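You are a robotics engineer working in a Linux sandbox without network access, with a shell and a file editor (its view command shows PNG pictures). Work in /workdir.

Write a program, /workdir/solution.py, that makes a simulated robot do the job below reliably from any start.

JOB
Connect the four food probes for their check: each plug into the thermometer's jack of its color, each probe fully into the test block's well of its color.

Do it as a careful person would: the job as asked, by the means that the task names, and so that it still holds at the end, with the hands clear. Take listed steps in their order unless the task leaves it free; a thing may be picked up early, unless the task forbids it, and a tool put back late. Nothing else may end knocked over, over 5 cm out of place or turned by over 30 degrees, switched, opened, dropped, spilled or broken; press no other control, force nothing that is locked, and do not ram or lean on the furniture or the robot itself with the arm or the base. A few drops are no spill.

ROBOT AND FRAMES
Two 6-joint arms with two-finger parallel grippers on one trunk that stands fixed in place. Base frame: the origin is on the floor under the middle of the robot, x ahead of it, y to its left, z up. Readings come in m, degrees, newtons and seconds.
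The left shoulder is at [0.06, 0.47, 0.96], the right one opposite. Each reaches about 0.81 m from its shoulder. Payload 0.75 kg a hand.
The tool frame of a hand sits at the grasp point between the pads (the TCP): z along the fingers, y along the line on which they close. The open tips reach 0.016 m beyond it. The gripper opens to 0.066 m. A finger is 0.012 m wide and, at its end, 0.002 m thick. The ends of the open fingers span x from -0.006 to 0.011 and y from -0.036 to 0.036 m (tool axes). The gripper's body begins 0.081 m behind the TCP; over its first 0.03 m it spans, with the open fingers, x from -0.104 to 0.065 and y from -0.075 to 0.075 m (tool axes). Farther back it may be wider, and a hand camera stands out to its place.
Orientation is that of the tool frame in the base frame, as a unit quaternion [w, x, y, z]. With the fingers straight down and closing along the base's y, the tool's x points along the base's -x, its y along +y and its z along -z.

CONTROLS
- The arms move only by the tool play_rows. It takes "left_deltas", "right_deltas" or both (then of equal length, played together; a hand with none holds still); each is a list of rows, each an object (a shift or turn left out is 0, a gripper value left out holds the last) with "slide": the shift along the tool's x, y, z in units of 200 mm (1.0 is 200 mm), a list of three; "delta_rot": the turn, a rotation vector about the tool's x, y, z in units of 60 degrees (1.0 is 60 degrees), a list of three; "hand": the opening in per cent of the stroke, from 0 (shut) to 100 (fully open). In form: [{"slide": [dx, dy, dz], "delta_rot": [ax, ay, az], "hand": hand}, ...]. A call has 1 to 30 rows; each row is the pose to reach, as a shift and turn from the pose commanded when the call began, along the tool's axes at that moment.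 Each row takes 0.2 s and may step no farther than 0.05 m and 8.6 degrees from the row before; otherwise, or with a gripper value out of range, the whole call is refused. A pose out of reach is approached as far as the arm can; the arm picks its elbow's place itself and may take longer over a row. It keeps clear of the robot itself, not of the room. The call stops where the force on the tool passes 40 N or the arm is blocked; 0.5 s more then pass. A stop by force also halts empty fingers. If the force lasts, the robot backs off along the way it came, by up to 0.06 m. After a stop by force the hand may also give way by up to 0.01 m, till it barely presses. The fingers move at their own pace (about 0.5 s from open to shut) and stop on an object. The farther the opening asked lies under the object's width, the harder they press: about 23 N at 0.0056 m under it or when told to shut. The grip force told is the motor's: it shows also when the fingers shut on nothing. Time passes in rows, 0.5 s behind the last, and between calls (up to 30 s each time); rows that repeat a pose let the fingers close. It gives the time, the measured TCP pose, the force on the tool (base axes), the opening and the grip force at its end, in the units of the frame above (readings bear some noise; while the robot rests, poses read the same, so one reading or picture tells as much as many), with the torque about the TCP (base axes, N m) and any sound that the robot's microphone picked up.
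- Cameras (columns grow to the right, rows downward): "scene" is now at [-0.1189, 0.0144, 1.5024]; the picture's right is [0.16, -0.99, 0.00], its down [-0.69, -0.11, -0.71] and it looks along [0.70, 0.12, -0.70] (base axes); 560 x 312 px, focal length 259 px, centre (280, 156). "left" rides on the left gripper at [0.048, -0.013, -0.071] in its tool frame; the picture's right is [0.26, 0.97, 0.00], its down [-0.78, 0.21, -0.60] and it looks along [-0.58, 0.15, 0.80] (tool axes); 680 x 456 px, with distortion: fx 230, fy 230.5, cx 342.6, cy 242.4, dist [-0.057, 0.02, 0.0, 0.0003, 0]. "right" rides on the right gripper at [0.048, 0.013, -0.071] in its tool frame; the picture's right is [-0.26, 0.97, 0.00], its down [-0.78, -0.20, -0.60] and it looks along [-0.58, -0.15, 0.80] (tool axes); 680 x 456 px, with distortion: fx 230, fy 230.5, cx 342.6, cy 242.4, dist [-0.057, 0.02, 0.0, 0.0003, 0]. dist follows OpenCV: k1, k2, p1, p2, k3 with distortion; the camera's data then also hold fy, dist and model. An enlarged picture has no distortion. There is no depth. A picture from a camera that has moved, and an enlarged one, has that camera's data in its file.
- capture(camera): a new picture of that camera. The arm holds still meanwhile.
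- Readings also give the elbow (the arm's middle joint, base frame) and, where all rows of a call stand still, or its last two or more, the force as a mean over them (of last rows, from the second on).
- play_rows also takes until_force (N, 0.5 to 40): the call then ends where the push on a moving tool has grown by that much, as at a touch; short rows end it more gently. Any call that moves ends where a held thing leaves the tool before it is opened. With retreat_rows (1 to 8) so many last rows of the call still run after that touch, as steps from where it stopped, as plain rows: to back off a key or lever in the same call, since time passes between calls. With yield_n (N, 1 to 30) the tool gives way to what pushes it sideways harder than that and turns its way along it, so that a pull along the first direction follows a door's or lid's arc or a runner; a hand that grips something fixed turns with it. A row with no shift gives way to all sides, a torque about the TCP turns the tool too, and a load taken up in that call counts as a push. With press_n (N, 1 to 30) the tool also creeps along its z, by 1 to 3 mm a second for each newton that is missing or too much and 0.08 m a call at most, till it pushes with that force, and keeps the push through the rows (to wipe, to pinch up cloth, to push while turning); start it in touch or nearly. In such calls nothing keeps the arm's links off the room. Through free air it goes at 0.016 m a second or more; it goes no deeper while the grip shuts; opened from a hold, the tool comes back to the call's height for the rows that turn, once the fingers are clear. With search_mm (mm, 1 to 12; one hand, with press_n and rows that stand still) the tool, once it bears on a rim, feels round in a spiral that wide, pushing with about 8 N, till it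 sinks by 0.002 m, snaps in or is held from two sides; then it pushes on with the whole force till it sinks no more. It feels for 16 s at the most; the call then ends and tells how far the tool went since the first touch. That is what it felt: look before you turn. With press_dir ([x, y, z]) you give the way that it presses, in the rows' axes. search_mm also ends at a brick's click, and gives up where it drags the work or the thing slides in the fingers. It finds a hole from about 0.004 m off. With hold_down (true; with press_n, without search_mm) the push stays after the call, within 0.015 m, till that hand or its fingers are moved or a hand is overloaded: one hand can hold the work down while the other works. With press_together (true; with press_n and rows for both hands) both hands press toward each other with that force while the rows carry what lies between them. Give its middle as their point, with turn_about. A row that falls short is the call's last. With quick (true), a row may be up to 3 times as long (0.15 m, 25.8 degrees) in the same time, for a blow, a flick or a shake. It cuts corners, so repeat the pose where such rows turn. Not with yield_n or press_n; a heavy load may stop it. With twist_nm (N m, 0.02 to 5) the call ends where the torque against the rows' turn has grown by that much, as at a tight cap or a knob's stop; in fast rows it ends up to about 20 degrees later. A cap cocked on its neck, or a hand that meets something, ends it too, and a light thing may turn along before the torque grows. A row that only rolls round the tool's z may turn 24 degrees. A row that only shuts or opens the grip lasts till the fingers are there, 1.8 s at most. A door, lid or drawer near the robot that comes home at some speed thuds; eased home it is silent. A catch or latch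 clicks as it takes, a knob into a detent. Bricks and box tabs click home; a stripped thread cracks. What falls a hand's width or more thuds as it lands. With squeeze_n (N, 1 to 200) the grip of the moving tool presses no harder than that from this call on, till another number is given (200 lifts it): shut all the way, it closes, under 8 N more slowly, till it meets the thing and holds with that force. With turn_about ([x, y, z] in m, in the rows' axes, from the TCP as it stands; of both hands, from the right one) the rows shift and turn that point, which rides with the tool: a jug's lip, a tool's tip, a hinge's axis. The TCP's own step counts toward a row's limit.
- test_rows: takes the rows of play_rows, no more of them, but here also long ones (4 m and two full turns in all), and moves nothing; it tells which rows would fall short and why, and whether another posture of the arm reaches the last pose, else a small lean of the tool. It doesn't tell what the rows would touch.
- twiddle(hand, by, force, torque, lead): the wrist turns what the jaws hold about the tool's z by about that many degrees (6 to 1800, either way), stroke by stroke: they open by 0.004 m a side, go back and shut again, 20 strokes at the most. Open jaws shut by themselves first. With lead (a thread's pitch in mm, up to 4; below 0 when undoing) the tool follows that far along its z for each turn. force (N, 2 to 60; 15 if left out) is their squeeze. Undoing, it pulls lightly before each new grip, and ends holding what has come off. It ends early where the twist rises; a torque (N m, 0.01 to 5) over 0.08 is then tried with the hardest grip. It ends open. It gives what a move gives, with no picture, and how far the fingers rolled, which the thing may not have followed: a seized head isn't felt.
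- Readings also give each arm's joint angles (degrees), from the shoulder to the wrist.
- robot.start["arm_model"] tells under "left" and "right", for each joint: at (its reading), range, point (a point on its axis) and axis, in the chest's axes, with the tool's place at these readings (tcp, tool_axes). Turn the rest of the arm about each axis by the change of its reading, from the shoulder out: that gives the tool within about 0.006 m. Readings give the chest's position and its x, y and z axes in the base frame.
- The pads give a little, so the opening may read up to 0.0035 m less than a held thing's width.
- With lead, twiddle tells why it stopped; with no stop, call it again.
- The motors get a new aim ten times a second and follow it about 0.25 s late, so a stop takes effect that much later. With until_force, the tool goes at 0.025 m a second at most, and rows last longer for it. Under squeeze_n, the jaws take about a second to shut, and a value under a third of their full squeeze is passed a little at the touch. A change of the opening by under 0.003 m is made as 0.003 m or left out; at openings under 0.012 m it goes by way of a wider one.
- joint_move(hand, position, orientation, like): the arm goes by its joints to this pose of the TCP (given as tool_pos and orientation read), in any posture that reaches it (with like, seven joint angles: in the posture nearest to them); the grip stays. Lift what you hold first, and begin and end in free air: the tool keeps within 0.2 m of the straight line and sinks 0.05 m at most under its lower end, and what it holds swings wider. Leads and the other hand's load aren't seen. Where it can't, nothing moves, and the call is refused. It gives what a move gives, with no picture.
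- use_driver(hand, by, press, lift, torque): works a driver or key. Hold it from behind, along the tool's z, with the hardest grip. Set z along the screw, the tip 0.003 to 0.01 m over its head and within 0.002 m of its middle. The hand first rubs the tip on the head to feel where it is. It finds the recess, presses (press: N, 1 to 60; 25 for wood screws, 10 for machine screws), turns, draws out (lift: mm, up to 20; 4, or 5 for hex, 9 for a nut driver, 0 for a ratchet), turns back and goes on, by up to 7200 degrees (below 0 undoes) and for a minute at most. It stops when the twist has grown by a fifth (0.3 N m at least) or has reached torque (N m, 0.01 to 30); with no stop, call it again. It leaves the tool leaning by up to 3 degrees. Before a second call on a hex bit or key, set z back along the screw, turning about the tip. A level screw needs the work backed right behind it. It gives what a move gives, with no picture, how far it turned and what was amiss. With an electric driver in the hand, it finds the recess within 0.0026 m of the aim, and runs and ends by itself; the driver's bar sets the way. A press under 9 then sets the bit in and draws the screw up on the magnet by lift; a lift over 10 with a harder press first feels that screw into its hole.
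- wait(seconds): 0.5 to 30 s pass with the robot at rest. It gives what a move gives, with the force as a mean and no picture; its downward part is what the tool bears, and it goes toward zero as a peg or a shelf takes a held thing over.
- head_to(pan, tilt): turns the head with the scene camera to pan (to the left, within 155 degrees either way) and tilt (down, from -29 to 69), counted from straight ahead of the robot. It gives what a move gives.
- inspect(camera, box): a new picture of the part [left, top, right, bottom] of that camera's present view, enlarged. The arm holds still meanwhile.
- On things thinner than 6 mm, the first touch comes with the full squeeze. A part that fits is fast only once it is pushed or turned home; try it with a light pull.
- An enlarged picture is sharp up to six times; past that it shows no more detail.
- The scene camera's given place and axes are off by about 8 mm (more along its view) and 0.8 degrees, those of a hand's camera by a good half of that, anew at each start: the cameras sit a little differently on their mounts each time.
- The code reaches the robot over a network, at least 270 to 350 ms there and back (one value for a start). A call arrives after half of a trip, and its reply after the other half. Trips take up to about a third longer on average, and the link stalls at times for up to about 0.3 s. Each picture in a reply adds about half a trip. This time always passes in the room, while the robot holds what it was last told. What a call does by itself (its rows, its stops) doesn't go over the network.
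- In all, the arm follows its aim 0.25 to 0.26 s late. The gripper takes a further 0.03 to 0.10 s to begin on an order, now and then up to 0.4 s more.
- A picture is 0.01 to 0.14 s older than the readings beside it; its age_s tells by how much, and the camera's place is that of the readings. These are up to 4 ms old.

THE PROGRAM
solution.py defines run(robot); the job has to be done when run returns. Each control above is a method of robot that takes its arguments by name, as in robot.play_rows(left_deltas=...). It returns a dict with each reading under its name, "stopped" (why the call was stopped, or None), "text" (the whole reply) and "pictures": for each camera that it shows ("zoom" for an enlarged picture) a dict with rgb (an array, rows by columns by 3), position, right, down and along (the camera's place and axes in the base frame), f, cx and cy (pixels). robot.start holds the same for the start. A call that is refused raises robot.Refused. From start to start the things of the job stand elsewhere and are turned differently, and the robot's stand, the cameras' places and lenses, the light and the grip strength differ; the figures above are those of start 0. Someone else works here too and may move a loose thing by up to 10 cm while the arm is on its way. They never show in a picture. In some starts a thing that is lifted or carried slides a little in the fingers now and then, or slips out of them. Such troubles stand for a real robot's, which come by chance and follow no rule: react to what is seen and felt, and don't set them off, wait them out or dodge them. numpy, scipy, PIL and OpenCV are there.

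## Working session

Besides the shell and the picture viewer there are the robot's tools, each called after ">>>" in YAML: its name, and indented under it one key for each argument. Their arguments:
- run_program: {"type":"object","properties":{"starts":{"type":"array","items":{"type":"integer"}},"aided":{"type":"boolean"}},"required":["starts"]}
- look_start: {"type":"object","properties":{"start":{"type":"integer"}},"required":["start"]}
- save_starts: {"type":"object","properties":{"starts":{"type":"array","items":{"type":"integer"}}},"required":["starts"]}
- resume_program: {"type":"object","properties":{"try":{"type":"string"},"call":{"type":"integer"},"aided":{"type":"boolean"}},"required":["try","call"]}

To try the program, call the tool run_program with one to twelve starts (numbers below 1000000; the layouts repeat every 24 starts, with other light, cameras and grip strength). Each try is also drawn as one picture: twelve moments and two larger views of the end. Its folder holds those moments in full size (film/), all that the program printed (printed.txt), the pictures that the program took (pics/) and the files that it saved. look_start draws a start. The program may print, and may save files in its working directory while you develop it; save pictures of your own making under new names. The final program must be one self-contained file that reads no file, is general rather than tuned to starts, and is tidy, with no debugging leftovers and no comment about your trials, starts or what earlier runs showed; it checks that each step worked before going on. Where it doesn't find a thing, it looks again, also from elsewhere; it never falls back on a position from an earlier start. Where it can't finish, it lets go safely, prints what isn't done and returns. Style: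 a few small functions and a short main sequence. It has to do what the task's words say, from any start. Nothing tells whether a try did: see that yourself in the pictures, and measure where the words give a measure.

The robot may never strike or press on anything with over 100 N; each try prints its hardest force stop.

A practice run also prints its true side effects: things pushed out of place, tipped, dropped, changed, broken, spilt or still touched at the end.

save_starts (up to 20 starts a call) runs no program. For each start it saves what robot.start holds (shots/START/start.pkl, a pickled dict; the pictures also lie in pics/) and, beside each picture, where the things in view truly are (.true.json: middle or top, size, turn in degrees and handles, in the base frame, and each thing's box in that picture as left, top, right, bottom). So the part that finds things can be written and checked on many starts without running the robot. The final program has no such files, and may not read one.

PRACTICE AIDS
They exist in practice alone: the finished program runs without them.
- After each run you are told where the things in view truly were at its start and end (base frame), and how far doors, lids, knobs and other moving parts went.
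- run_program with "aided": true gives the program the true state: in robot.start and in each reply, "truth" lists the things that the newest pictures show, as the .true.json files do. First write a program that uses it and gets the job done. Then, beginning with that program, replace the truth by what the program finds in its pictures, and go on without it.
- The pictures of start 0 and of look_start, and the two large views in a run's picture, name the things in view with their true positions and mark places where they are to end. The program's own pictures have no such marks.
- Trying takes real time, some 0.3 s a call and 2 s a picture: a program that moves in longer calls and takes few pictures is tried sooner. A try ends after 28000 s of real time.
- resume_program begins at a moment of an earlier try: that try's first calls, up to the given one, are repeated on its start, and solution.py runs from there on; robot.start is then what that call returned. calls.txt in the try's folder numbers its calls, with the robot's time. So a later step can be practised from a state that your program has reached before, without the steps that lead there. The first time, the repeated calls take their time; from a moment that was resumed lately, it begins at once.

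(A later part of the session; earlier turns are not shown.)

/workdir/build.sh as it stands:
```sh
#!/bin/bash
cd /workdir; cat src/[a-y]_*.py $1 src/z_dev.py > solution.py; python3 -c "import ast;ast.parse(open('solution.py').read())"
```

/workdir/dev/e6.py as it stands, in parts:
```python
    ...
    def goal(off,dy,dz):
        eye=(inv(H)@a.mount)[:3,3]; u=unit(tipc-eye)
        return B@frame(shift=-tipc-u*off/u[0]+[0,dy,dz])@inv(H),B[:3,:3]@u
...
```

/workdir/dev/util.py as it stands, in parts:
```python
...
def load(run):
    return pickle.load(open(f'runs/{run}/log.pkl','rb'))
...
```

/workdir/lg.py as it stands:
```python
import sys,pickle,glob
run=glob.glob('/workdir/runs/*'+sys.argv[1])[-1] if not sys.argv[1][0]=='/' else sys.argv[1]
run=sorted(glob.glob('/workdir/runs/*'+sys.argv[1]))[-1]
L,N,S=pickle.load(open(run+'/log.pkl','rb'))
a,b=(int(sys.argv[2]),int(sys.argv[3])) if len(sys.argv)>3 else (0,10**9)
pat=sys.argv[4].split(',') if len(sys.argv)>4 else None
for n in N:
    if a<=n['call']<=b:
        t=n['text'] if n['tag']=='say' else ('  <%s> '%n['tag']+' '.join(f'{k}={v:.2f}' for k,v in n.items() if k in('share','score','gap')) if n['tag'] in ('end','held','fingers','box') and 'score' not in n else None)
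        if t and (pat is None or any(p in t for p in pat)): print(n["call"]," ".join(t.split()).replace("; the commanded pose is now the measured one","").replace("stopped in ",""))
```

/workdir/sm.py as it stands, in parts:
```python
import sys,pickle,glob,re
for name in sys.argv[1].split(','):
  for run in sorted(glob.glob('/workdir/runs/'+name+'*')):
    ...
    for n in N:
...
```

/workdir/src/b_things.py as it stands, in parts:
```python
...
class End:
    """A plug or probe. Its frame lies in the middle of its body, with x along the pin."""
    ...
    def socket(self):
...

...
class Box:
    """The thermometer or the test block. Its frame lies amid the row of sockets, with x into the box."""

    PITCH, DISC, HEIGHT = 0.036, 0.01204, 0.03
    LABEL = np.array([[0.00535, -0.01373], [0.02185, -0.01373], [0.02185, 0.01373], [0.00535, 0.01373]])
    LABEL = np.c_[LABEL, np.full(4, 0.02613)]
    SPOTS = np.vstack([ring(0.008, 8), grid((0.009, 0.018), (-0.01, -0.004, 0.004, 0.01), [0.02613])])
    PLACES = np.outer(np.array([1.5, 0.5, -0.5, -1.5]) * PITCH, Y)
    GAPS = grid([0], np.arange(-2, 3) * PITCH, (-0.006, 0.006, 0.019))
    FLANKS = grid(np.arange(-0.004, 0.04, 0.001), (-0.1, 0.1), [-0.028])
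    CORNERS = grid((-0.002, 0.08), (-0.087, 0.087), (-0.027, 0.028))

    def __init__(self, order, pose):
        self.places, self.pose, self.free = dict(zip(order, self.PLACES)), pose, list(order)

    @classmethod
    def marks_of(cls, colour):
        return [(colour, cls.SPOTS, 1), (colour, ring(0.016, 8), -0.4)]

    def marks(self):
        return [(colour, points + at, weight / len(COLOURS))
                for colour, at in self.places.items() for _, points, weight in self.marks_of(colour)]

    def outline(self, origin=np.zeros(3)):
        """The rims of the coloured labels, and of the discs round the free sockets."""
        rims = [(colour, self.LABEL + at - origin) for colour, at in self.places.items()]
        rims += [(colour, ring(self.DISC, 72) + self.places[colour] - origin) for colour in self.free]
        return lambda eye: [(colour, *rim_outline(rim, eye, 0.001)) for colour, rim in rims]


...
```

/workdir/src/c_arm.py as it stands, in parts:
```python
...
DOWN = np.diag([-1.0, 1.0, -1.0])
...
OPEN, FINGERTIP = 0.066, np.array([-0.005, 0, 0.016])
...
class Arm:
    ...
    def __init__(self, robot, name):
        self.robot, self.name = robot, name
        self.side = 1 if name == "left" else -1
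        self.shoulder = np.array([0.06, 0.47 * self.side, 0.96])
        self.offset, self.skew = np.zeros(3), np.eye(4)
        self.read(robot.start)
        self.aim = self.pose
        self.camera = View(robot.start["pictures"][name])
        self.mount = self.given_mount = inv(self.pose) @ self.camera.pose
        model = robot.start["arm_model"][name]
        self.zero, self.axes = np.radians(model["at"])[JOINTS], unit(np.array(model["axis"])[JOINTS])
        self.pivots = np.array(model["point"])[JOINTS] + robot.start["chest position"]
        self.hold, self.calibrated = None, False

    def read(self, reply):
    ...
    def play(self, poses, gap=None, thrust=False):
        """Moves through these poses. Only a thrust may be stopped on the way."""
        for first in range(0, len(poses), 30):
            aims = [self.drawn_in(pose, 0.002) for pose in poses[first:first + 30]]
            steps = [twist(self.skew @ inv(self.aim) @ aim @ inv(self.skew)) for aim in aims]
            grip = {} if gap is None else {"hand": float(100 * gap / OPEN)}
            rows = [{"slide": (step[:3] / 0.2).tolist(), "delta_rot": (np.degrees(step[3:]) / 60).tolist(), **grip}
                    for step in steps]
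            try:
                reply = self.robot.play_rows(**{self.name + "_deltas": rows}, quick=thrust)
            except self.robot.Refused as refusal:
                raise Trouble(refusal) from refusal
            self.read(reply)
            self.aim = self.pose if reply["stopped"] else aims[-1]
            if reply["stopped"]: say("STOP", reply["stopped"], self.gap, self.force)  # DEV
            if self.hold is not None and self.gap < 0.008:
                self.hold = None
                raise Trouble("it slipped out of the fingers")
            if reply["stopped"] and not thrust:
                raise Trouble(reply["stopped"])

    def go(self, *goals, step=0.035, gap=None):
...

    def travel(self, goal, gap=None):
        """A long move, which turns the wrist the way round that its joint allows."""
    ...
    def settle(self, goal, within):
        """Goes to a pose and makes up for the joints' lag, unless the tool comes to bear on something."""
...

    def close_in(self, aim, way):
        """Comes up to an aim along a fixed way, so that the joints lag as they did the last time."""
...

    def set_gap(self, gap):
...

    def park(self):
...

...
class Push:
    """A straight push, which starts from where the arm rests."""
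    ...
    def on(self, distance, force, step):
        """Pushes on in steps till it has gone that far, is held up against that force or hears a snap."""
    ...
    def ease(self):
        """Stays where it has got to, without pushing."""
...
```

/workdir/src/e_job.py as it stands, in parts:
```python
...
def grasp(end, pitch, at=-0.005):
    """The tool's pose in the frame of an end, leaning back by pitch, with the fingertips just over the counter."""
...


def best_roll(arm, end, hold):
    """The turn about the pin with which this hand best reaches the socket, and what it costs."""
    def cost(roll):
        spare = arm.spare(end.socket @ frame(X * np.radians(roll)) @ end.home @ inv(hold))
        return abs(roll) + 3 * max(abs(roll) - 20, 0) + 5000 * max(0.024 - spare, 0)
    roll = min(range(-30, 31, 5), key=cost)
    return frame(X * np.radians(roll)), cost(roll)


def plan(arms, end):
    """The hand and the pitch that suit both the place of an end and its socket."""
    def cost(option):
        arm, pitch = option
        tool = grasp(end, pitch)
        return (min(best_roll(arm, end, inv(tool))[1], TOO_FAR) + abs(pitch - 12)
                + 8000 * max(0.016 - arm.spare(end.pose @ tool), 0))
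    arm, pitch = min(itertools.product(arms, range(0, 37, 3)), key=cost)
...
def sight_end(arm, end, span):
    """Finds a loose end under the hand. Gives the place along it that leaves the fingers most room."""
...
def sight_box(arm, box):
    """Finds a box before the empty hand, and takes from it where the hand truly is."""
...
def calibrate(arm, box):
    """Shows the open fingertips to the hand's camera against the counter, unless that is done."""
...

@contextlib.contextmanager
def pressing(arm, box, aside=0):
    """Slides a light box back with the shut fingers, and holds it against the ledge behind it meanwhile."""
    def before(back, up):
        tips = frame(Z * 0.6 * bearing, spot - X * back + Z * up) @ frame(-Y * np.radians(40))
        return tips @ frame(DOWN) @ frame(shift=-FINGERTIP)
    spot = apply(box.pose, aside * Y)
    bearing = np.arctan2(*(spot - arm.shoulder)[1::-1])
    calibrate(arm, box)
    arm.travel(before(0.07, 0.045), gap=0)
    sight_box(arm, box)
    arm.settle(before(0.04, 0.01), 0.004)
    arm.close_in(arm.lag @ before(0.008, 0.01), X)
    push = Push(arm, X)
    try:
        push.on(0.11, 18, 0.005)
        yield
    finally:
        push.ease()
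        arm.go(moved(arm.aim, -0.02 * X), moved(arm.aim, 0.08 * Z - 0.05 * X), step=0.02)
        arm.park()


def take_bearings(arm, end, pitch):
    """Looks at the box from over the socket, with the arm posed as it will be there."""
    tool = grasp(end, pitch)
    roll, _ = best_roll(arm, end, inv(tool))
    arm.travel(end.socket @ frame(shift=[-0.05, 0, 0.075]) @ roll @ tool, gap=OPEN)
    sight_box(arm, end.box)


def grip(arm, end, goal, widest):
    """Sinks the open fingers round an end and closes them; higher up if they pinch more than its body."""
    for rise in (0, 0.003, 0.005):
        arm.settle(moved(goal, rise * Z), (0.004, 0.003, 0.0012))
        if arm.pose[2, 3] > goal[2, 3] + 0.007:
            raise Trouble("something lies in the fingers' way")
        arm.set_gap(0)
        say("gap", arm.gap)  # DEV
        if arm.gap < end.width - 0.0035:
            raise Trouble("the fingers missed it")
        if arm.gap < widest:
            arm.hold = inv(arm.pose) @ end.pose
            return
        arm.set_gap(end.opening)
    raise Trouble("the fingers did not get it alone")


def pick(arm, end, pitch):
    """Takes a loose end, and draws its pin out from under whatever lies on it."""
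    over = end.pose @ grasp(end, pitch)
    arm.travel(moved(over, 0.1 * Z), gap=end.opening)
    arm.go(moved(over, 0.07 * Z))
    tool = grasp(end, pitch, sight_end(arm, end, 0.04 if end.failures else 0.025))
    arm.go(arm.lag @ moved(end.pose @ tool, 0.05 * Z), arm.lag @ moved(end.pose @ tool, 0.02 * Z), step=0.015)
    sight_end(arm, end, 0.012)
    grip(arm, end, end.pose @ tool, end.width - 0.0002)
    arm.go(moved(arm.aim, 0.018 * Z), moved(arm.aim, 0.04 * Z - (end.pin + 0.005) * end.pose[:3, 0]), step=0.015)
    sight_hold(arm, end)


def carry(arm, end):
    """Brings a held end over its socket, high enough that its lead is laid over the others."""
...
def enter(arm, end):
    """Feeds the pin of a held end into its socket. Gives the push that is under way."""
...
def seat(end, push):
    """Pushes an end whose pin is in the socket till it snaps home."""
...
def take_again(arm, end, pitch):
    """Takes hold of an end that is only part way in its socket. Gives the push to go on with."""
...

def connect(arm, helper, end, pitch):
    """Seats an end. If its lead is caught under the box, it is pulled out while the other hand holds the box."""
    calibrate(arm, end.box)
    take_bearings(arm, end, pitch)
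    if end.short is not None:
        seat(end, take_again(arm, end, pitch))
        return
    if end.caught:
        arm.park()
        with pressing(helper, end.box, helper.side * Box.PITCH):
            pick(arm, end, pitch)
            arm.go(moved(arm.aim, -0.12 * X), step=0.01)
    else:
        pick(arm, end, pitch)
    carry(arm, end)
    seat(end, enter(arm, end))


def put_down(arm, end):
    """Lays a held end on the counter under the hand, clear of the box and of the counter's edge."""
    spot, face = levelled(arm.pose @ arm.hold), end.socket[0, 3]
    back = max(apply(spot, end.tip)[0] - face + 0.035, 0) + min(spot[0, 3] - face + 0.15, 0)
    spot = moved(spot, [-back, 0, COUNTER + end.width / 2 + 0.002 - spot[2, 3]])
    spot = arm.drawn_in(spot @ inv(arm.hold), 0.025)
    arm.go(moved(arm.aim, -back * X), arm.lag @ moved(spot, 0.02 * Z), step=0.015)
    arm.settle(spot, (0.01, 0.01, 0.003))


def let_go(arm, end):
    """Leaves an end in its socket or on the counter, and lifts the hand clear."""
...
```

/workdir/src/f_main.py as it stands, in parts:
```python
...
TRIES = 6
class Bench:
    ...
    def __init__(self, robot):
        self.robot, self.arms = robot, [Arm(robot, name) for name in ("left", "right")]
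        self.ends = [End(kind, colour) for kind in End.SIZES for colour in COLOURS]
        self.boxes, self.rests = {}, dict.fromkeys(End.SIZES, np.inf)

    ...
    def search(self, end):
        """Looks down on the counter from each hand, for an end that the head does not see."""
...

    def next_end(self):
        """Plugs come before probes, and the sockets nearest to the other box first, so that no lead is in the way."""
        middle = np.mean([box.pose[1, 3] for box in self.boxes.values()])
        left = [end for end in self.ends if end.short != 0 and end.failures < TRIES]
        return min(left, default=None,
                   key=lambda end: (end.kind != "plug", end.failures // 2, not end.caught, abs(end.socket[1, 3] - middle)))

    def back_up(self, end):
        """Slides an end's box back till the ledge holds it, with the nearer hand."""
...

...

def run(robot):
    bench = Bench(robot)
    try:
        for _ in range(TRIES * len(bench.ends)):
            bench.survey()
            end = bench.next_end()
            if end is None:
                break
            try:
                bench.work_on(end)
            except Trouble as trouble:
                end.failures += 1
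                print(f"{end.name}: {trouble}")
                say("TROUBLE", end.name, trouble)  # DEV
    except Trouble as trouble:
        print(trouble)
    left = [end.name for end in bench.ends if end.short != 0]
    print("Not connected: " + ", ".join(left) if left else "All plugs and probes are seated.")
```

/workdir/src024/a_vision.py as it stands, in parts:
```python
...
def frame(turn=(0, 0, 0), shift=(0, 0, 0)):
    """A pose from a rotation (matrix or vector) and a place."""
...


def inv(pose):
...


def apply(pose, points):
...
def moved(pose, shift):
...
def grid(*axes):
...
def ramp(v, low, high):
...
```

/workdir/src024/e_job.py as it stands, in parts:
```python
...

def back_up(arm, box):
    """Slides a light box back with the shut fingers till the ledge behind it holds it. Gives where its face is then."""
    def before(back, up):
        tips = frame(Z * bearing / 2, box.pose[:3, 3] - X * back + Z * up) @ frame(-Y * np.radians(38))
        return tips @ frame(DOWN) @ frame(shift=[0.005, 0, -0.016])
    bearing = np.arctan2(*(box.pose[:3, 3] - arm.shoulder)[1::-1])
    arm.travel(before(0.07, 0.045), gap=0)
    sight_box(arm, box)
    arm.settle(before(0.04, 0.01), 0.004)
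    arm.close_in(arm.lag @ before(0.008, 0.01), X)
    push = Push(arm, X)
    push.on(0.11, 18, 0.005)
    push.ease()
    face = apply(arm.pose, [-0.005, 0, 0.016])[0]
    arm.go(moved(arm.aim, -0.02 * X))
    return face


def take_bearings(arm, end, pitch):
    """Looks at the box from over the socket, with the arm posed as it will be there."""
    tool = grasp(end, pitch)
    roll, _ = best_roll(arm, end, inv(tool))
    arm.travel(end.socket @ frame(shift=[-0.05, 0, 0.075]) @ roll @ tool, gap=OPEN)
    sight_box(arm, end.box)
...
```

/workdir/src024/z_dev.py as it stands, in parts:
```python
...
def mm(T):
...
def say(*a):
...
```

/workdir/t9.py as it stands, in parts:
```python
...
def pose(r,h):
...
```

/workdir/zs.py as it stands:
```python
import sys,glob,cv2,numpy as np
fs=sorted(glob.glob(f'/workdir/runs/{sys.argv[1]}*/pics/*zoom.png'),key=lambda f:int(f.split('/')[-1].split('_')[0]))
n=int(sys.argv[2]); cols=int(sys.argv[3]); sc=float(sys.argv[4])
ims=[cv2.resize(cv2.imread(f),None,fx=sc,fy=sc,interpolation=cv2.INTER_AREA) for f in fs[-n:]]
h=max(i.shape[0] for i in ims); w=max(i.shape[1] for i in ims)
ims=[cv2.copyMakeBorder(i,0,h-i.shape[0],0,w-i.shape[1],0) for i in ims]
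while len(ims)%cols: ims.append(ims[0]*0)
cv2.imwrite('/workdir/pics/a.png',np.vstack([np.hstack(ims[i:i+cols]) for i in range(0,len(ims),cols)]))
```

>>> resume_program:
  try: "026_start80"
  call: 78

```text
start 80: the program ran to its end; ended at 159 s after 12 calls; force stops 0; side effects: probe green plug is still touched; picture: runs/031_start80/film.png
truly, at the start (base frame, m): yellow lead middle [0.271, 0.116, 0.913]; yellow plug middle [0.271, 0.366, 0.916], turned -71.0 degrees; yellow probe middle [0.272, -0.161, 0.917], turned -150.0 degrees; blue lead middle [0.314, 0.068, 0.913]; blue plug middle [0.317, 0.318, 0.916], turned -82.0 degrees; blue probe middle [0.31, -0.208, 0.917], turned -176.0 degrees; red lead middle [0.335, -0.06, 0.913]; red plug middle [0.354, 0.19, 0.916], turned 94.0 degrees; red probe middle [0.311, -0.335, 0.917], turned 38.0 degrees; green lead middle [0.412, 0.024, 0.913]; green plug middle [0.418, 0.272, 0.918], turned -92.0 degrees; green probe middle [0.403, -0.252, 0.917], turned -148.0 degrees; bench thermometer middle [0.448, 0.111, 0.939], turned -79.0 degrees; test block middle [0.467, -0.132, 0.938], turned -89.0 degrees; pomegranate middle [0.6, -0.145, 0.954], turned -90.0 degrees; measuring jug middle [0.625, -0.01, 0.982], turned 20.0 degrees
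truly, at the end (base frame, m): yellow lead middle [0.271, 0.116, 0.913]; yellow plug middle [0.271, 0.366, 0.916], turned -71.0 degrees; yellow probe middle [0.272, -0.161, 0.917], turned -150.0 degrees; blue lead middle [0.314, 0.068, 0.913]; blue plug middle [0.317, 0.318, 0.916], turned -82.0 degrees; blue probe middle [0.31, -0.208, 0.917], turned -176.0 degrees; red lead middle [0.335, -0.06, 0.913]; red plug middle [0.354, 0.189, 0.917], turned -4.0 degrees; red probe middle [0.311, -0.335, 0.917], turned 38.0 degrees; green lead middle [0.407, 0.028, 0.914]; green plug middle [0.333, 0.242, 0.935], turned 163.0 degrees; green probe middle [0.402, -0.244, 0.917], turned 162.0 degrees; bench thermometer middle [0.437, 0.125, 0.939], turned -64.0 degrees; measuring jug middle [0.625, -0.01, 0.982], turned 20.0 degrees; test block middle [0.467, -0.132, 0.938], turned -89.0 degrees; pomegranate middle [0.6, -0.145, 0.954], turned -90.0 degrees
truly, parts that move: steel roll-top box lid turns from 0 (shut) to 78 (open) degrees: -0 at the start, -0 to -0 on the way, -0 at the end
green plug: the box is not where it was
[-0.035, -0.01, -0.012] None [-30.  -9. -19.] [ 8.3 -3.1  2.6] [ 0.4  0.2 -0.4] [-17.2  -3.3   0.8]
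None [0, 0, 0.012] [-30.  -9. -19.] [ 8.5 -4.2  2.6] [ 0.4 -1.1  7.4] [-18.4  -7.1  -3.6]
None [0, 0, 0.024] [-30.  -9. -19.] [ 8.4 -3.8  2.5] [ 51.5 -33.4  27.9] [-3.7 -6.4 -1.7]
[-0.06, -0.02, -0.012] None [-52. -18. -18.] [11.7 -4.8  2.2] [ 71.5 -48.7  29.3] [-4.  -7.9 -2.5]
[-0.09, -0.03, -0.012] None [-81. -27. -16.] [10.8 -5.9  0.3] [ 71.6 -48.6  29.3] [-3.9 -5.5 -1.4]
[-0.12, -0.03, -0.012] None [-112.  -29.  -16.] [11.2 -6.1 -0.5] [ 71.6 -48.5  29.3] [-2.5 -4.8 -1.3]
```

```bash
cd /workdir; python3 zs.py 031 6 3 0.8
```

```text
(no output)
```

View /workdir/pics/a.png

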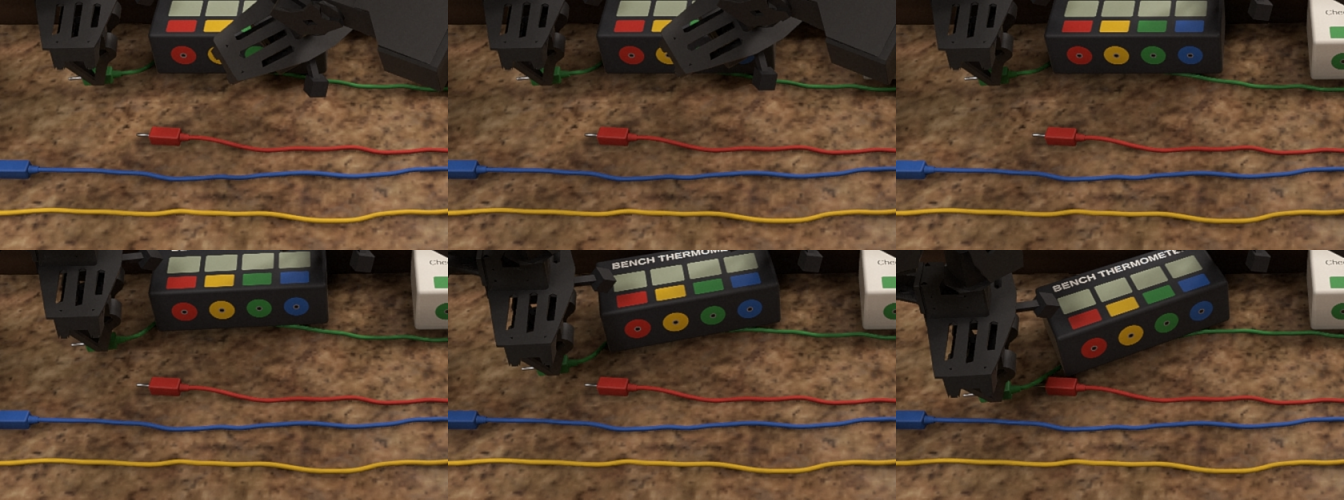

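```bash
cd /workdir; ./build.sh; python3 sm.py 026 x; python3 lg.py 026_start81 0 9999 "STOP,TROUBLE" | cut -c1-200; python3 lg.py 024_start81 0 9999 "STOP,TROUBLE" | cut -c1-200;  python3 lg.py 024_start109 0 9999 "STOP,TROUBLE"| cut -c1-200; python3 lg.py 026_start79 0 9999 "STOP,TROUBLE,plan" | cut -c1-200;  python3 lg.py 026_start80 110 9999 "STOP,TROUBLE,plan" | cut -c1-200
```

```text
026_start79 445
244 gpr r12/0. p0 () F0x0  !stopped in row 3 (right hand): the force on the tool passed its limit at 41 N (the readings are from after the stop); the commanded pose is now the measured one | 260 gpr r12/0. p0 () F0x0  !stopped in row 2 (right hand): the force on the tool passed its limit at 48 N (the readings are from after the stop); the commanded pose is now the measured one | 360 ypr r12/0. p3 (-0.4 0.1) F25x6 ok !it is not in sight !it is not in sight !it is not in sight | 431 gpr r3/0. p0 () F0x0  !it is not where it was
026_start80 628
37 gpl l12/0. p0 () F0x0  !the box is not where it was | 53 gpl l12/0. p0 () F0x0  !stopped in row 12 (right hand): the arm was blocked (hand on something outside); the commanded pose is now the measured one | 128 ypl l12/0. p5 (0. -0.) F15x1  !it did not snap home | 290 gpl l0/0. p0 () F0x0  !the box is not where it was | 304 gpl l0/0. p0 () F0x0  !the box is not where it was | 318 gpl l0/0. p0 () F0x0  !the box is not where it was | 332 gpl l0/0. p0 () F0x0  !the box is not where it was | 359 gpr r12/0. p0 () F0x0  !it is not where it was !it is not in sight | 382 rpr r12/0. p0 () F0x0  !it is not where it was | 401 rpr r12/0. p0 () F0x0  !it is not where it was | 500 gpr r12/0. p0 () F0x0  !it is not where it was !it is not in sight | 529 rpr r12/0. p0 () F0x0  !it is not where it was | 548 rpr r12/0. p0 () F0x0  !it is not where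 it was | 561 gpr r12/0. p0 () F0x0  !it is not where it was | 577 gpr r12/0. p0 () F0x0  !it is not where it was | 596 rpr r12/0. p0 () F0x0  !it is not where it was | 615 rpr r12/0. p0 () F0x0  !it is not where it was
026_start81 411
295 bpr r12/0. p0 () F0x0  !something lies in the fingers' way | 311 bpr r12/0. p0 () F0x0  !stopped in row 1 (right hand): the force on the tool passed its limit at 47 N (the readings are from after the stop); the commanded pose is now the measured one
026_start85 399

306 TROUBLE blue probe something lies in the fingers' way
320 STOP row 1 (right hand): the force on the tool passed its limit at 47 N (the readings are from after the stop) 0.0207 [-7.68 -6.18 26.52]
323 TROUBLE blue probe row 1 (right hand): the force on the tool passed its limit at 47 N (the readings are from after the stop)
79 STOP row 5 (left hand): the arm was blocked 0.0119 [-4.1 6.1 -4.2]
335 TROUBLE blue probe the fingers did not get it alone
348 STOP row 4 (right hand): the force on the tool passed its limit at 55 N (the readings are from after the stop) 0.0374 [-2. -0.6 1.2]
351 TROUBLE blue probe row 4 (right hand): the force on the tool passed its limit at 55 N (the readings are from after the stop)
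377 TROUBLE yellow probe it or its socket is lost from sight
404 TROUBLE yellow probe it or its socket is lost from sight
473 TROUBLE yellow probe it or its socket is lost from sight
500 TROUBLE yellow probe it or its socket is lost from sight
527 TROUBLE yellow probe it or its socket is lost from sight
554 TROUBLE yellow probe it or its socket is lost from sight
91 TROUBLE green plug something lies in the fingers' way
131 STOP row 6 (left hand): the arm was blocked 0.0118 [-1.4 0.5 3.1]
132 STOP row 6 (left hand): the arm was blocked 0.0118 [-1.3 1.4 3.3]
133 STOP row 6 (left hand): the arm was blocked 0.0118 [-1.7 1.9 2.8]
134 STOP row 6 (left hand): the arm was blocked 0.0118 [-2.1 1.8 1.6]
135 STOP row 6 (left hand): the arm was blocked 0.0118 [-2. 2.9 -2.7]
162 TROUBLE yellow plug it does not sit well in the fingers
409 STOP row 1 (right hand): the force on the tool passed its limit at 42 N (the readings are from after the stop) 0.0211 [-3.73 0.49 15.42]
412 TROUBLE yellow probe row 1 (right hand): the force on the tool passed its limit at 42 N (the readings are from after the stop)
34 plan green plug left 12 0 [0. 0. 0.] [0. 0. 0.] at [ -1.5 195.5 -23.5] [ 0. 0. 89.9]
96 plan blue plug left 15 8 [0. 0. 0.] [-5. 0. 0.] at [-174.6 169.3 -23.5] [ 0. 0. 96.]
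133 STOP row 6 (left hand): the arm was blocked 0.0118 [-2.8 3.1 -2.5]
142 plan yellow plug left 12 0 [0. 0. 0.] [0. 0. 0.] at [-178.3 67.2 -23.5] [ 0. 0. 84.]
184 plan red plug left 12 0 [0. 0. 0.] [0. 0. 0.] at [-88.3 119.9 -23.5] [ 0. 0. 90.]
244 plan green probe right 12 0 [0. 0. 0.] [0. 0. 0.] at [-24.9 -47.2 -23. ] [ 0. 0. -75.2]
252 STOP row 3 (right hand): the force on the tool passed its limit at 41 N (the readings are from after the stop) 0.0238 [-5.5 -0.7 3.3]
255 TROUBLE green probe row 3 (right hand): the force on the tool passed its limit at 41 N (the readings are from after the stop)
260 plan green probe right 12 0 [0. 0. 0.] [0. 0. 0.] at [-24.9 -47.4 -23. ] [ 0. 0. -75.2]
268 STOP row 2 (right hand): the force on the tool passed its limit at 48 N (the readings are from after the stop) 0.0248 [-6.3 -1.9 3.1]
271 TROUBLE green probe row 2 (right hand): the force on the tool passed its limit at 48 N (the readings are from after the stop)
276 plan red probe right 12 0 [0. 0. 0.] [0. 0. 0.] at [-89.4 -60.7 -23. ] [ 0. 0. -87.3]
316 plan blue probe right 12 0 [0. 0. 0.] [0. 0. 0.] at [-132.3 -45. -23. ] [ 0. 0. -60.3]
360 plan yellow probe right 12 0 [0. 0. 0.] [0. 0. 0.] at [-178.2 -84.3 -23. ] [ 0. 0. -87.2]
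407 TROUBLE green probe it is not in sight
417 TROUBLE green probe it is not in sight
427 TROUBLE green probe it is not in sight
431 plan green probe right 3 74 [0. 0. 0.] [0. 0. 0.] at [-130.5 223.7 -23. ] [ -0. -0. -132.1]
440 TROUBLE green probe it is not where it was
128 plan yellow plug left 12 0 [0. 0. 0.] [0. 0. 0.] at [-117.7 251.3 -23.5] [ 0. 0. 78.8]
170 TROUBLE yellow plug it did not snap home
204 plan yellow plug left 12 0 [0. 0. 0.] [0. 0. 0.] at [-57.7 7.8 -23.5] [ 0. 0. 29.6]
244 plan red plug left 12 0 [0. 0. 0.] [0. 0. 0.] at [-81.9 24.9 -23.5] [ 0. 0. 86.8]
279 STOP row 6 (left hand): the force on the tool passed its limit at 42 N (the readings are from after the stop) 0.0119 [-3.9 4.5 2.2]
280 STOP row 6 (left hand): the force on the tool passed its limit at 50 N (the readings are from after the stop) 0.0119 [-5.2 4.4 1.3]
281 STOP row 5 (left hand): the force on the tool passed its limit at 52 N (the readings are from after the stop) 0.0119 [-4.7 5. 3.1]
290 plan green plug left 0 31 [0. 0. 0.] [0. 0. 0.] at [-83. 134.5 -23.5] [ 0. 0. 147.]
298 TROUBLE green plug the box is not where it was
304 plan green plug left 0 110 [0. 0. 0.] [0. 0. 0.] at [-82.6 134.4 -23.5] [ 0. 0. 150.1]
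312 TROUBLE green plug the box is not where it was
318 plan green plug left 0 38 [0. 0. 0.] [0. 0. 0.] at [-83.1 134.4 -23.5] [ 0. 0. 147.1]
326 TROUBLE green plug the box is not where it was
332 plan green plug left 0 39 [0. 0. 0.] [0. 0. 0.] at [-83.7 134.3 -23.5] [ 0. 0. 147.1]
340 TROUBLE green plug the box is not where it was
359 plan green probe right 12 0 [0. 0. 0.] [0. 0. 0.] at [-14.8 1.3 -23. ] [ -0. -0. -97.1]
367 TROUBLE green probe it is not where it was
378 TROUBLE green probe it is not in sight
382 plan red probe right 12 0 [0. 0. 0.] [0. 0. 0.] at [-72. -83.1 -23. ] [ 0. 0. -85.1]
390 TROUBLE red probe it is not where it was
401 plan red probe right 12 0 [0. 0. 0.] [0. 0. 0.] at [-73.4 -85.1 -23. ] [ 0. 0. -85.1]
411 TROUBLE red probe it is not where it was
416 plan blue probe right 12 0 [0. 0. 0.] [0. 0. 0.] at [-127. -11.9 -23. ] [ 0. 0. -43.2]
456 plan yellow probe right 12 0 [0. 0. 0.] [0. 0. 0.] at [-170.2 -26.3 -23. ] [ 0. 0. -72.4]
500 plan green probe right 12 0 [0. 0. 0.] [0. 0. 0.] at [-22. -5.9 -23. ] [ -0. -0. -96.4]
508 TROUBLE green probe it is not where it was
519 TROUBLE green probe it is not in sight
529 plan red probe right 12 0 [0. 0. 0.] [0. 0. 0.] at [-77.6 -93.7 -23. ] [ 0. 0. -81.4]
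537 TROUBLE red probe it is not where it was
548 plan red probe right 12 0 [0. 0. 0.] [0. 0. 0.] at [-77.4 -93.4 -23. ] [ 0. 0. -81.4]
556 TROUBLE red probe it is not where it was
561 plan green probe right 12 0 [0. 0. 0.] [0. 0. 0.] at [-22. -3.9 -23. ] [ -0. -0. -96.4]
569 TROUBLE green probe it is not where it was
577 plan green probe right 12 0 [0. 0. 0.] [0. 0. 0.] at [-15.9 13.4 -23. ] [ 0. 0. 104.6]
585 TROUBLE green probe it is not where it was
596 plan red probe right 12 0 [0. 0. 0.] [0. 0. 0.] at [-77.5 -93.4 -23. ] [ 0. 0. -81.4]
604 TROUBLE red probe it is not where it was
615 plan red probe right 12 0 [0. 0. 0.] [0. 0. 0.] at [-77.6 -93.6 -23. ] [ 0. 0. -81.4]
623 TROUBLE red probe it is not where it was
```

```bash
cd /workdir; python3 vw.py 026_start80 384,387,403,406,364,284,288,292,294 3 0.62; cp pics/a.png pics/b.png; python3 lg.py 026_start80 380 392 | cut -c1-200; python3 lg.py 026_start80 288 298 | cut -c1-200; python3 lg.py 026_start81 295 345 | cut -c1-150 | head -40; python3 vw.py 026_start81 295-335 4 0.55
```

```text
382 rest probe 0.002 False
382 plan red probe right 12 0 [0. 0. 0.] [0. 0. 0.] at [-72. -83.1 -23. ] [ 0. 0. -85.1]
384 <box> share=0.91
384 box [ 0.4 -0.1 0.4] [-0. -0.1 0.2] offset [-14. 4. -2.] skew [0. 0. 0.] [ 0.9 1.2 -4.2] 0.82
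387 <end> share=0.32
387 end [-20.7 -9.8 -11.6] [ 5.6 0.3 -0.5]
390 TROUBLE red probe it is not where it was
290 rest plug 0.0049 True
290 plan green plug left 0 31 [0. 0. 0.] [0. 0. 0.] at [-83. 134.5 -23.5] [ 0. 0. 147.]
292 <box> share=0.99
292 box [0.5 0.5 0.7] [ 0.4 -0.2 0.5] offset [-19. -0. -4.] skew [0. 0. 0.] [ 1.9 -3.8 -2.4] 0.86
295 <box> share=0.15
298 TROUBLE green plug the box is not where it was
295 rest probe 0.0002 False
295 plan blue probe right 12 0 [0. 0. 0.] [0. 0. 0.] at [-141.8 -48.1 -23. ] [ 0. 0. 122.3]
297 <box> share=0.99
297 box [-0.1 0.6 -0. ] [-0. -0.1 -0.1] offset [ 9. -17. -0.] skew [0. 0. 0.] [-0.2 -1.4 1.3] 0.78
300 <end> share=0.80
300 end [ 0.8 2.2 -5.9] [-3.9 -5.1 -8.7]
300 crowd [-0.005 0.007 -0.016 0.001 -0.011] [0.0, 0.1, 0.0, 0.04, 0.0]
302 <end> share=0.70
302 end [ 2.8 -4. -1.1] [-5. -1.7 -0.6]
302 crowd [-0.005 0.007 -0.016 0.001 -0.011] [0.02, 0.09, 0.0, 0.05, 0.01]
303 settle [ 1.4 -2.7 -7.5] [0.6 0.1 0. ] [-5.5 -5.2 22.8]
306 TROUBLE blue probe something lies in the fingers' way
311 rest probe 0.0002 False
311 plan blue probe right 12 0 [0. 0. 0.] [0. 0. 0.] at [-141.8 -48.1 -23. ] [ 0. 0. 122.3]
313 <box> share=0.99
313 box [-0.3 -0.1 -0.3] [-0. 0.1 -0. ] offset [ 9. -17. 0.] skew [0. 0. 0.] [-0.2 -1.4 1.3] 0.78
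316 <end> share=0.84
316 end [ 0.8 2.3 -5.7] [-5.8 -2.7 -7.4]
316 crowd [ 0.007 -0.016 0.001 -0.011 -0.005] [0.1, 0.0, 0.04, 0.0, 0.0]
318 <end> share=0.75
318 end [ 2.2 -3.3 -0.7] [-4.9 -1.7 -0.2]
318 crowd [ 0.007 -0.016 0.001 -0.011 -0.005] [0.04, 0.0, 0.02, 0.0, 0.0]
319 settle [ 1.8 -2.8 -6.9] [0.8 0.3 0.4] [-5.5 -3.7 24.5]
320 STOP row 1 (right hand): the force on the tool passed its limit at 47 N (the readings are from after the stop) 0.0207 [-7.68 -6.18 26.52]
323 TROUBLE blue probe row 1 (right hand): the force on the tool passed its limit at 47 N (the readings are from after the stop)
328 rest probe 0.0002 False
328 plan yellow probe right 12 0 [0. 0. 0.] [0. 0. 0.] at [-163.3 -27.1 -23. ] [ 0. 0. -75.7]
330 <box> share=0.99
330 box [-0.7 0.9 0.6] [ 0.2 -0.1 0.1] offset [ 9. -17. -0.] skew [0. 0. 0.] [-0. -1.4 1.4] 0.64
333 <end> share=0.91
333 end [11.9 -5.6 -3.7] [-7.8 -2.6 2.4]
333 crowd [-0.005 0.007 -0.016 0.001 -0.011] [0.12, 0.16, 0.11, 0.14, 0.12]
335 <end> share=0.87
335 end [-1.7 2.6 1.4] [-5.2 -3.7 0.1]
335 crowd [-0.005 0.007 -0.016 0.001 -0.011] [0.07, 0.01, 0.1, 0.04, 0.09]
336 settle [ 1.6 1. -4.5] [-0.5 0.3 0.4] [-1.8 0. 10.3]
337 gap 0.0129
339 <held> share=0.85 gap=12.90
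339 hold [-2.7 2.4 2.5] [-0. -1.7 0.2] foreign 0.0
339 tips -3.4 -2.7
```

View /workdir/pics/b.png

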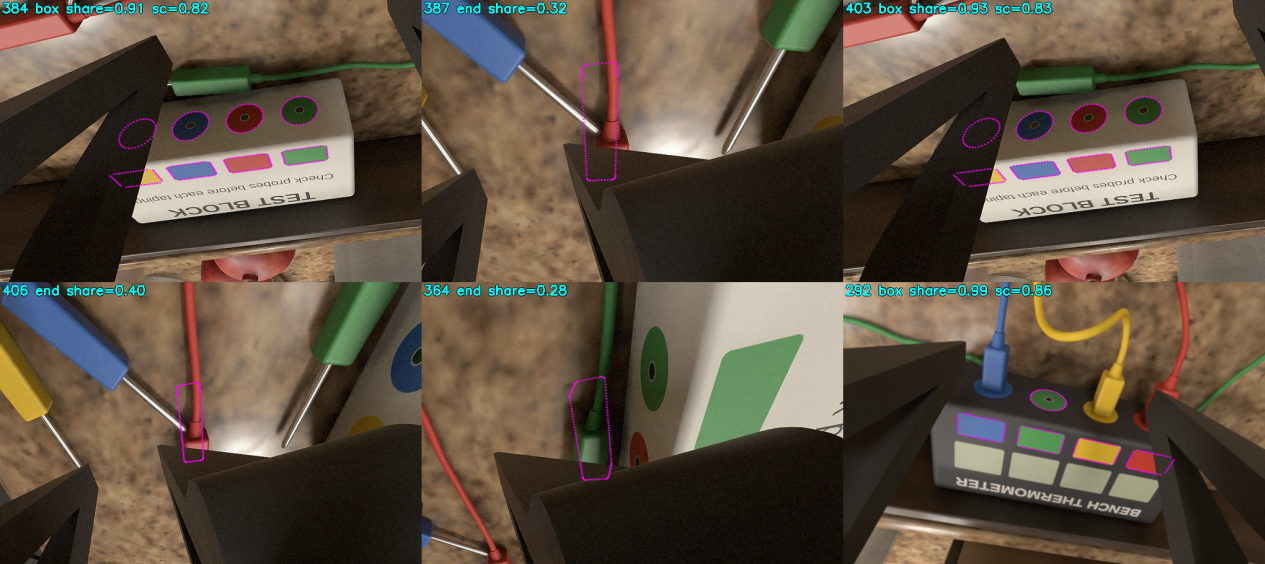

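View /workdir/pics/a.png

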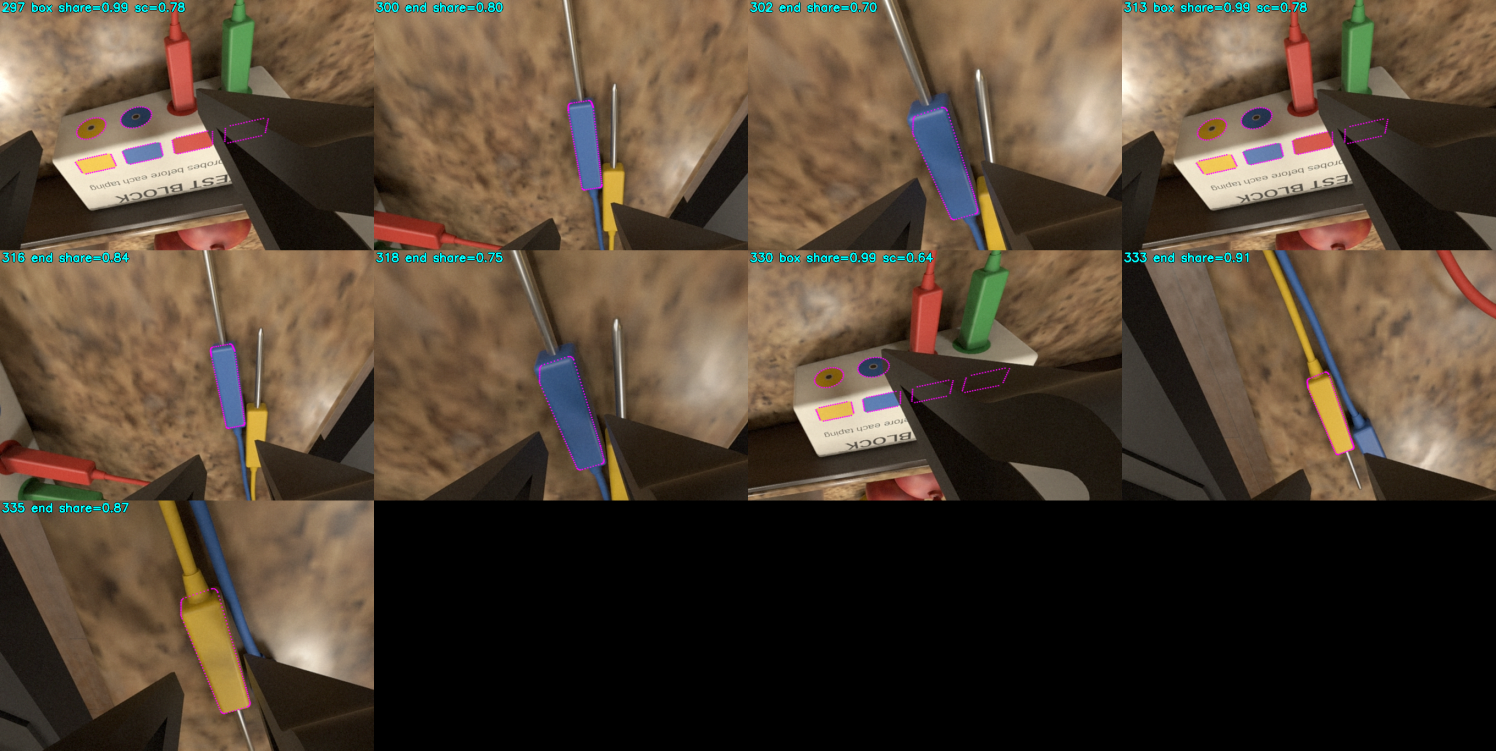

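```bash
cd /workdir; cp -r src src026; python3 - <<'E'
import pickle,numpy as np
for run,cs in (('024_start109',range(129,138)),('026_start80',range(277,284))):
    L,N,S=pickle.load(open(f'/workdir/runs/{run}/log.pkl','rb'))
    for c in cs:
        r=L[c-1][2]
        if 'right_tool_pos' in r: print(c,r['right_tool_pos'],r['right_orientation'],(r['stopped'] or '')[:60])
E
```

```text
129 [0.2524, -0.5113, 1.1512] [0.001, -0.025, 0.999, 0.023] 
130 [0.2524, -0.5113, 1.1512] [0.001, -0.025, 0.999, 0.023] 
131 [0.2524, -0.5112, 1.1512] [0.001, -0.025, 0.999, 0.023] stopped in row 6 (left hand): the arm was blocked; the comma
132 [0.2524, -0.5113, 1.1512] [0.001, -0.025, 0.999, 0.023] stopped in row 6 (left hand): the arm was blocked; the comma
133 [0.2526, -0.5111, 1.1513] [0.001, -0.025, 0.999, 0.023] stopped in row 6 (left hand): the arm was blocked; the comma
134 [0.2525, -0.5112, 1.1513] [0.001, -0.024, 0.999, 0.022] stopped in row 6 (left hand): the arm was blocked; the comma
135 [0.2525, -0.5112, 1.1514] [0.001, -0.024, 0.999, 0.022] stopped in row 6 (left hand): the arm was blocked; the comma
136 [0.2523, -0.5113, 1.1514] [0.001, -0.024, 0.999, 0.022] 
137 [0.2523, -0.5113, 1.1514] [0.001, -0.024, 0.999, 0.022] 
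277 [0.26, -0.4984, 1.1527] [-0.028, -0.065, 0.997, 0.017] 
278 [0.26, -0.4984, 1.1527] [-0.028, -0.066, 0.997, 0.017] 
279 [0.26, -0.4984, 1.1527] [-0.028, -0.065, 0.997, 0.017] stopped in row 6 (left hand): the force on the tool passed i
280 [0.26, -0.4984, 1.1527] [-0.028, -0.065, 0.997, 0.017] stopped in row 6 (left hand): the force on the tool passed i
281 [0.26, -0.4984, 1.1527] [-0.028, -0.065, 0.997, 0.017] stopped in row 5 (left hand): the force on the tool passed i
282 [0.2599, -0.4984, 1.1527] [-0.028, -0.066, 0.997, 0.017] 
283 [0.2599, -0.4984, 1.1527] [-0.028, -0.066, 0.997, 0.017] 
```

```bash
cd /workdir; python3 - <<'E'
import re
def sub(f,a,b):
    s=open(f).read(); assert s.count(a)==1,(f,a,s.count(a)); open(f,'w').write(s.replace(a,b))
c,e,m,t='src/c_arm.py','src/e_job.py','src/f_main.py','src/b_things.py'
sub(c,"self.hold, self.calibrated = None, False","self.hold, self.calibrated, self.partner = None, False, None")
sub(c,'''            if reply["stopped"]: say(''','''            if f"({self.partner.name} hand)" in str(reply["stopped"]):
                self.partner.read(reply)
                self.partner.aim = self.partner.pose
            if reply["stopped"]: say(''')
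s=open(e).read()
a=s.index('@contextlib.contextmanager'); b=s.index('def take_bearings')
s=s[:a]+'''def back_up(arm, box):
    """Slides a light box back with the shut fingers till the ledge behind it holds it. Gives where that is."""
    def before(back, up):
        tips = frame(Z * 0.6 * bearing, box.pose[:3, 3] - X * back + Z * up) @ frame(-Y * np.radians(40))
        return tips @ frame(DOWN) @ frame(shift=-FINGERTIP)
    bearing = np.arctan2(*(box.pose[:3, 3] - arm.shoulder)[1::-1])
    calibrate(arm, box)
    arm.travel(before(0.07, 0.045), gap=OPEN)
    sight_box(arm, box)
    arm.set_gap(0)
    arm.settle(before(0.04, 0.01), 0.004)
    arm.close_in(arm.lag @ before(0.008, 0.01), X)
    push = Push(arm, X)
    try:
        push.on(0.11, 18, 0.005)
    finally:
        push.ease()
        rest = apply(arm.pose, FINGERTIP)[0]
        arm.go(moved(arm.aim, -0.02 * X), moved(arm.aim, 0.08 * Z - 0.05 * X), step=0.02)
    return rest


'''+s[b:]
open(e,'w').write(s)
sub(e,'''    tool = grasp(end, pitch)
    roll, _ = best_roll(arm, end, inv(tool))
    arm.travel(end.socket''','''    calibrate(arm, end.box)
    tool = grasp(end, pitch)
    roll, _ = best_roll(arm, end, inv(tool))
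    arm.travel(end.socket''')
sub(e,"if arm.pose[2, 3] > goal[2, 3] + 0.007:","if arm.pose[2, 3] > goal[2, 3] + 0.007 or arm.force[2] > 18:")
sub(e,'''def pick(arm, end, pitch):
    """Takes a loose end, and draws its pin out from under whatever lies on it."""
    over = end.pose @ grasp(end, pitch)
    arm.travel(moved(over, 0.1 * Z), gap=end.opening)
    arm.go(moved(over, 0.07 * Z))
    tool = grasp(end, pitch, sight_end(arm, end, 0.04 if end.failures else 0.025))
''','''def pick(arm, end, pitch, boxes):
    """Takes a loose end, and draws its pin out from under whatever lies on it."""
    over = end.pose @ sidestep(end, boxes) @ grasp(end, pitch)
    arm.travel(moved(over, 0.1 * Z), gap=end.opening)
    arm.go(moved(over, 0.07 * Z))
    at = sight_end(arm, end, 0.04 if end.failures else 0.025)
    lean = sidestep(end, boxes)
    tool = lean @ grasp(end, pitch, at)
    say("lean", mm(lean))  # DEV
''')
sub(e,'''    grip(arm, end, end.pose @ tool, end.width - 0.0002)
''','''    grip(arm, end, end.pose @ tool, end.width - 0.0002)
    arm.hold = arm.hold @ lean
''')
sub(e,'''def best_roll(arm, end, hold):''','''def sidestep(end, boxes):
    """The turn about a loose end's pin that keeps the fingers' backs off a box close behind it."""
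    places = [apply(inv(box.pose), end.pose[:3, 3]) for box in boxes]
    room = min((-x for x, y, _ in places if abs(y) < 0.11), default=1)
    roll = np.radians(22) * ramp(-room, -0.048, -0.026) * end.pose[0, 1]
    return frame(X * roll, Z * abs(roll) * end.opening / 3)


def best_roll(arm, end, hold):''')
s=open(e).read()
a=s.index('def connect('); b=s.index('def put_down')
s=s[:a]+'''@contextlib.contextmanager
def tilted(arm, handle):
    """Holds the front of a box a little off the counter meanwhile, by an end that is seated in it."""
    _, pitch = plan([arm], handle)
    take_bearings(arm, handle, pitch)
    try:
        take_again(arm, handle, pitch)
        low = arm.aim
        try:
            arm.settle(moved(arm.pose, 0.012 * Z - 0.005 * X), 0.003)
            yield
        finally:
            arm.go(low, step=0.004)
    finally:
        let_go(arm, handle)
        arm.park()


def connect(arm, end, pitch, boxes, handle):
    """Seats an end. Given a handle, the other hand tilts the box while the end's lead is drawn out from under it."""
    take_bearings(arm, end, pitch)
    if end.short is not None:
        seat(end, take_again(arm, end, pitch))
        return
    if handle is None:
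        pick(arm, end, pitch, boxes)
    else:
        arm.park()
        with tilted(arm.partner, handle):
            pick(arm, end, pitch, boxes)
            arm.go(moved(arm.aim, -0.13 * X - 0.012 * Z), step=0.015)
            say("pulled", arm.force)  # DEV
    carry(arm, end)
    seat(end, enter(arm, end))


'''+s[b:]
open(e,'w').write(s)
sub(m,'''        self.ends = [End(''','''        self.arms[0].partner, self.arms[1].partner = self.arms[::-1]
        self.ends = [End(''')
s=open(m).read()
a=s.index('    def next_end('); b=s.index('def run(')
s=s[:a]+'''    def handles(self, end):
        """The ends that are seated in the same box."""
        return [other for other in self.ends if other.box is end.box and other.short == 0]

    def next_end(self):
        """Plugs come before probes, and the sockets nearest to the other box first, so that no lead is in the way."""
        def rank(end):
            waits = end.caught and not self.handles(end)
            return end.kind != "plug", end.failures // 2, waits, abs(end.socket[1, 3] - middle)
        middle = np.mean([box.pose[1, 3] for box in self.boxes.values()])
        return min((end for end in self.ends if end.short != 0 and end.failures < TRIES), key=rank, default=None)

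    def work_on(self, end):
        """Does the next step for an end: backs its box up with the nearer hand, or connects it."""
        say("rest", end.kind, round(end.box.pose[0, 3] - self.rests[end.kind], 4), end.caught)  # DEV
        if end.short is None and end.box.pose[0, 3] < self.rests[end.kind] - 0.012:
            arm = min(self.arms, key=lambda arm: np.linalg.norm(arm.shoulder - end.box.pose[:3, 3]))
            self.rests[end.kind] = back_up(arm, end.box)
            return
        if end.pose is None or end.mistaken:
            self.search(end)
        arm, pitch = plan(self.arms, end)
        handles = self.handles(end) if end.caught else []
        handle = min(handles, key=lambda other: other.pose[1, 3] * arm.side, default=None)
        try:
            connect(arm, end, pitch, self.boxes.values(), handle)
        finally:
            let_go(arm, end)


'''+s[b:]
open(m,'w').write(s)
sub(t,"FLANKS = grid(np.arange(-0.004, 0.04, 0.001), (-0.1, 0.1), [-0.028])","FLANKS = grid(np.arange(-0.004, 0.04, 0.001), (-0.1, -0.091, 0.091, 0.1), [-0.028])")
E
cat t31.py; ./build.sh
```

```text
exec(open('dev/lib.py').read())
for run in sorted(glob.glob('runs/02[24]*')):
    run=run[5:]; L,N,S=load(run)
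    cs=[i+1 for i,(n,k,r) in enumerate(L) if n=='inspect' and k['camera']=='scene']; out=[]
    for a,b in list(zip(cs[::2],cs[1::2]))[:7]:
        t=[logpic(run,L,n) for n in (a,b)]; view=View({**t[0],'rgb':np.hstack([x['rgb'] for x in t])}); bx=find_boxes(view)
        if not bx: out.append('None'); continue
        out.append(''.join(f"{k[:2]}{c[0]}{m:.1f}" for k in bx for c in COLOURS for m in [view.shows(c,apply(bx[k].pose,Box.FLANKS)).max()] if m>.2) or '-')
    print(run,*out)
```

```bash
cd /workdir; sed -i "s/02\[24\]/02[246]/; s/\[:7\]/[:5]/" t31.py; python3 t31.py
```

```text
022_start76 plr1.0 - - - -
022_start77 - - - - -
022_start85 - - - - -
022_start88 - - - - -
022_start89 - - - - -
022_start91 - - - - -
024_start109 - - - - -
024_start72 - - - - -
024_start73 - - - - -
024_start74 - - - - -
024_start75 - - - - -
024_start78 - - - - -
024_start79 plg1.0ply0.3 plg1.0 plg1.0ply0.2 - -
024_start80 plg1.0ply0.3 plg0.9ply0.4 plg0.9 prg1.0prb1.0plr1.0plb0.9 None
024_start81 - - - - -
024_start94 pry0.3 pry0.3 pry0.3 pry0.3 pry0.3
026_start79 plg1.0 plg1.0ply0.3 - - -
026_start80 plg1.0ply0.3 prg0.4plg1.0 prg0.4plg1.0 prg1.0pry0.4plg1.0ply0.3 prg1.0pry0.5plg1.0ply0.3
026_start81 ply0.2 - - - -
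026_start85 - - - - -
```

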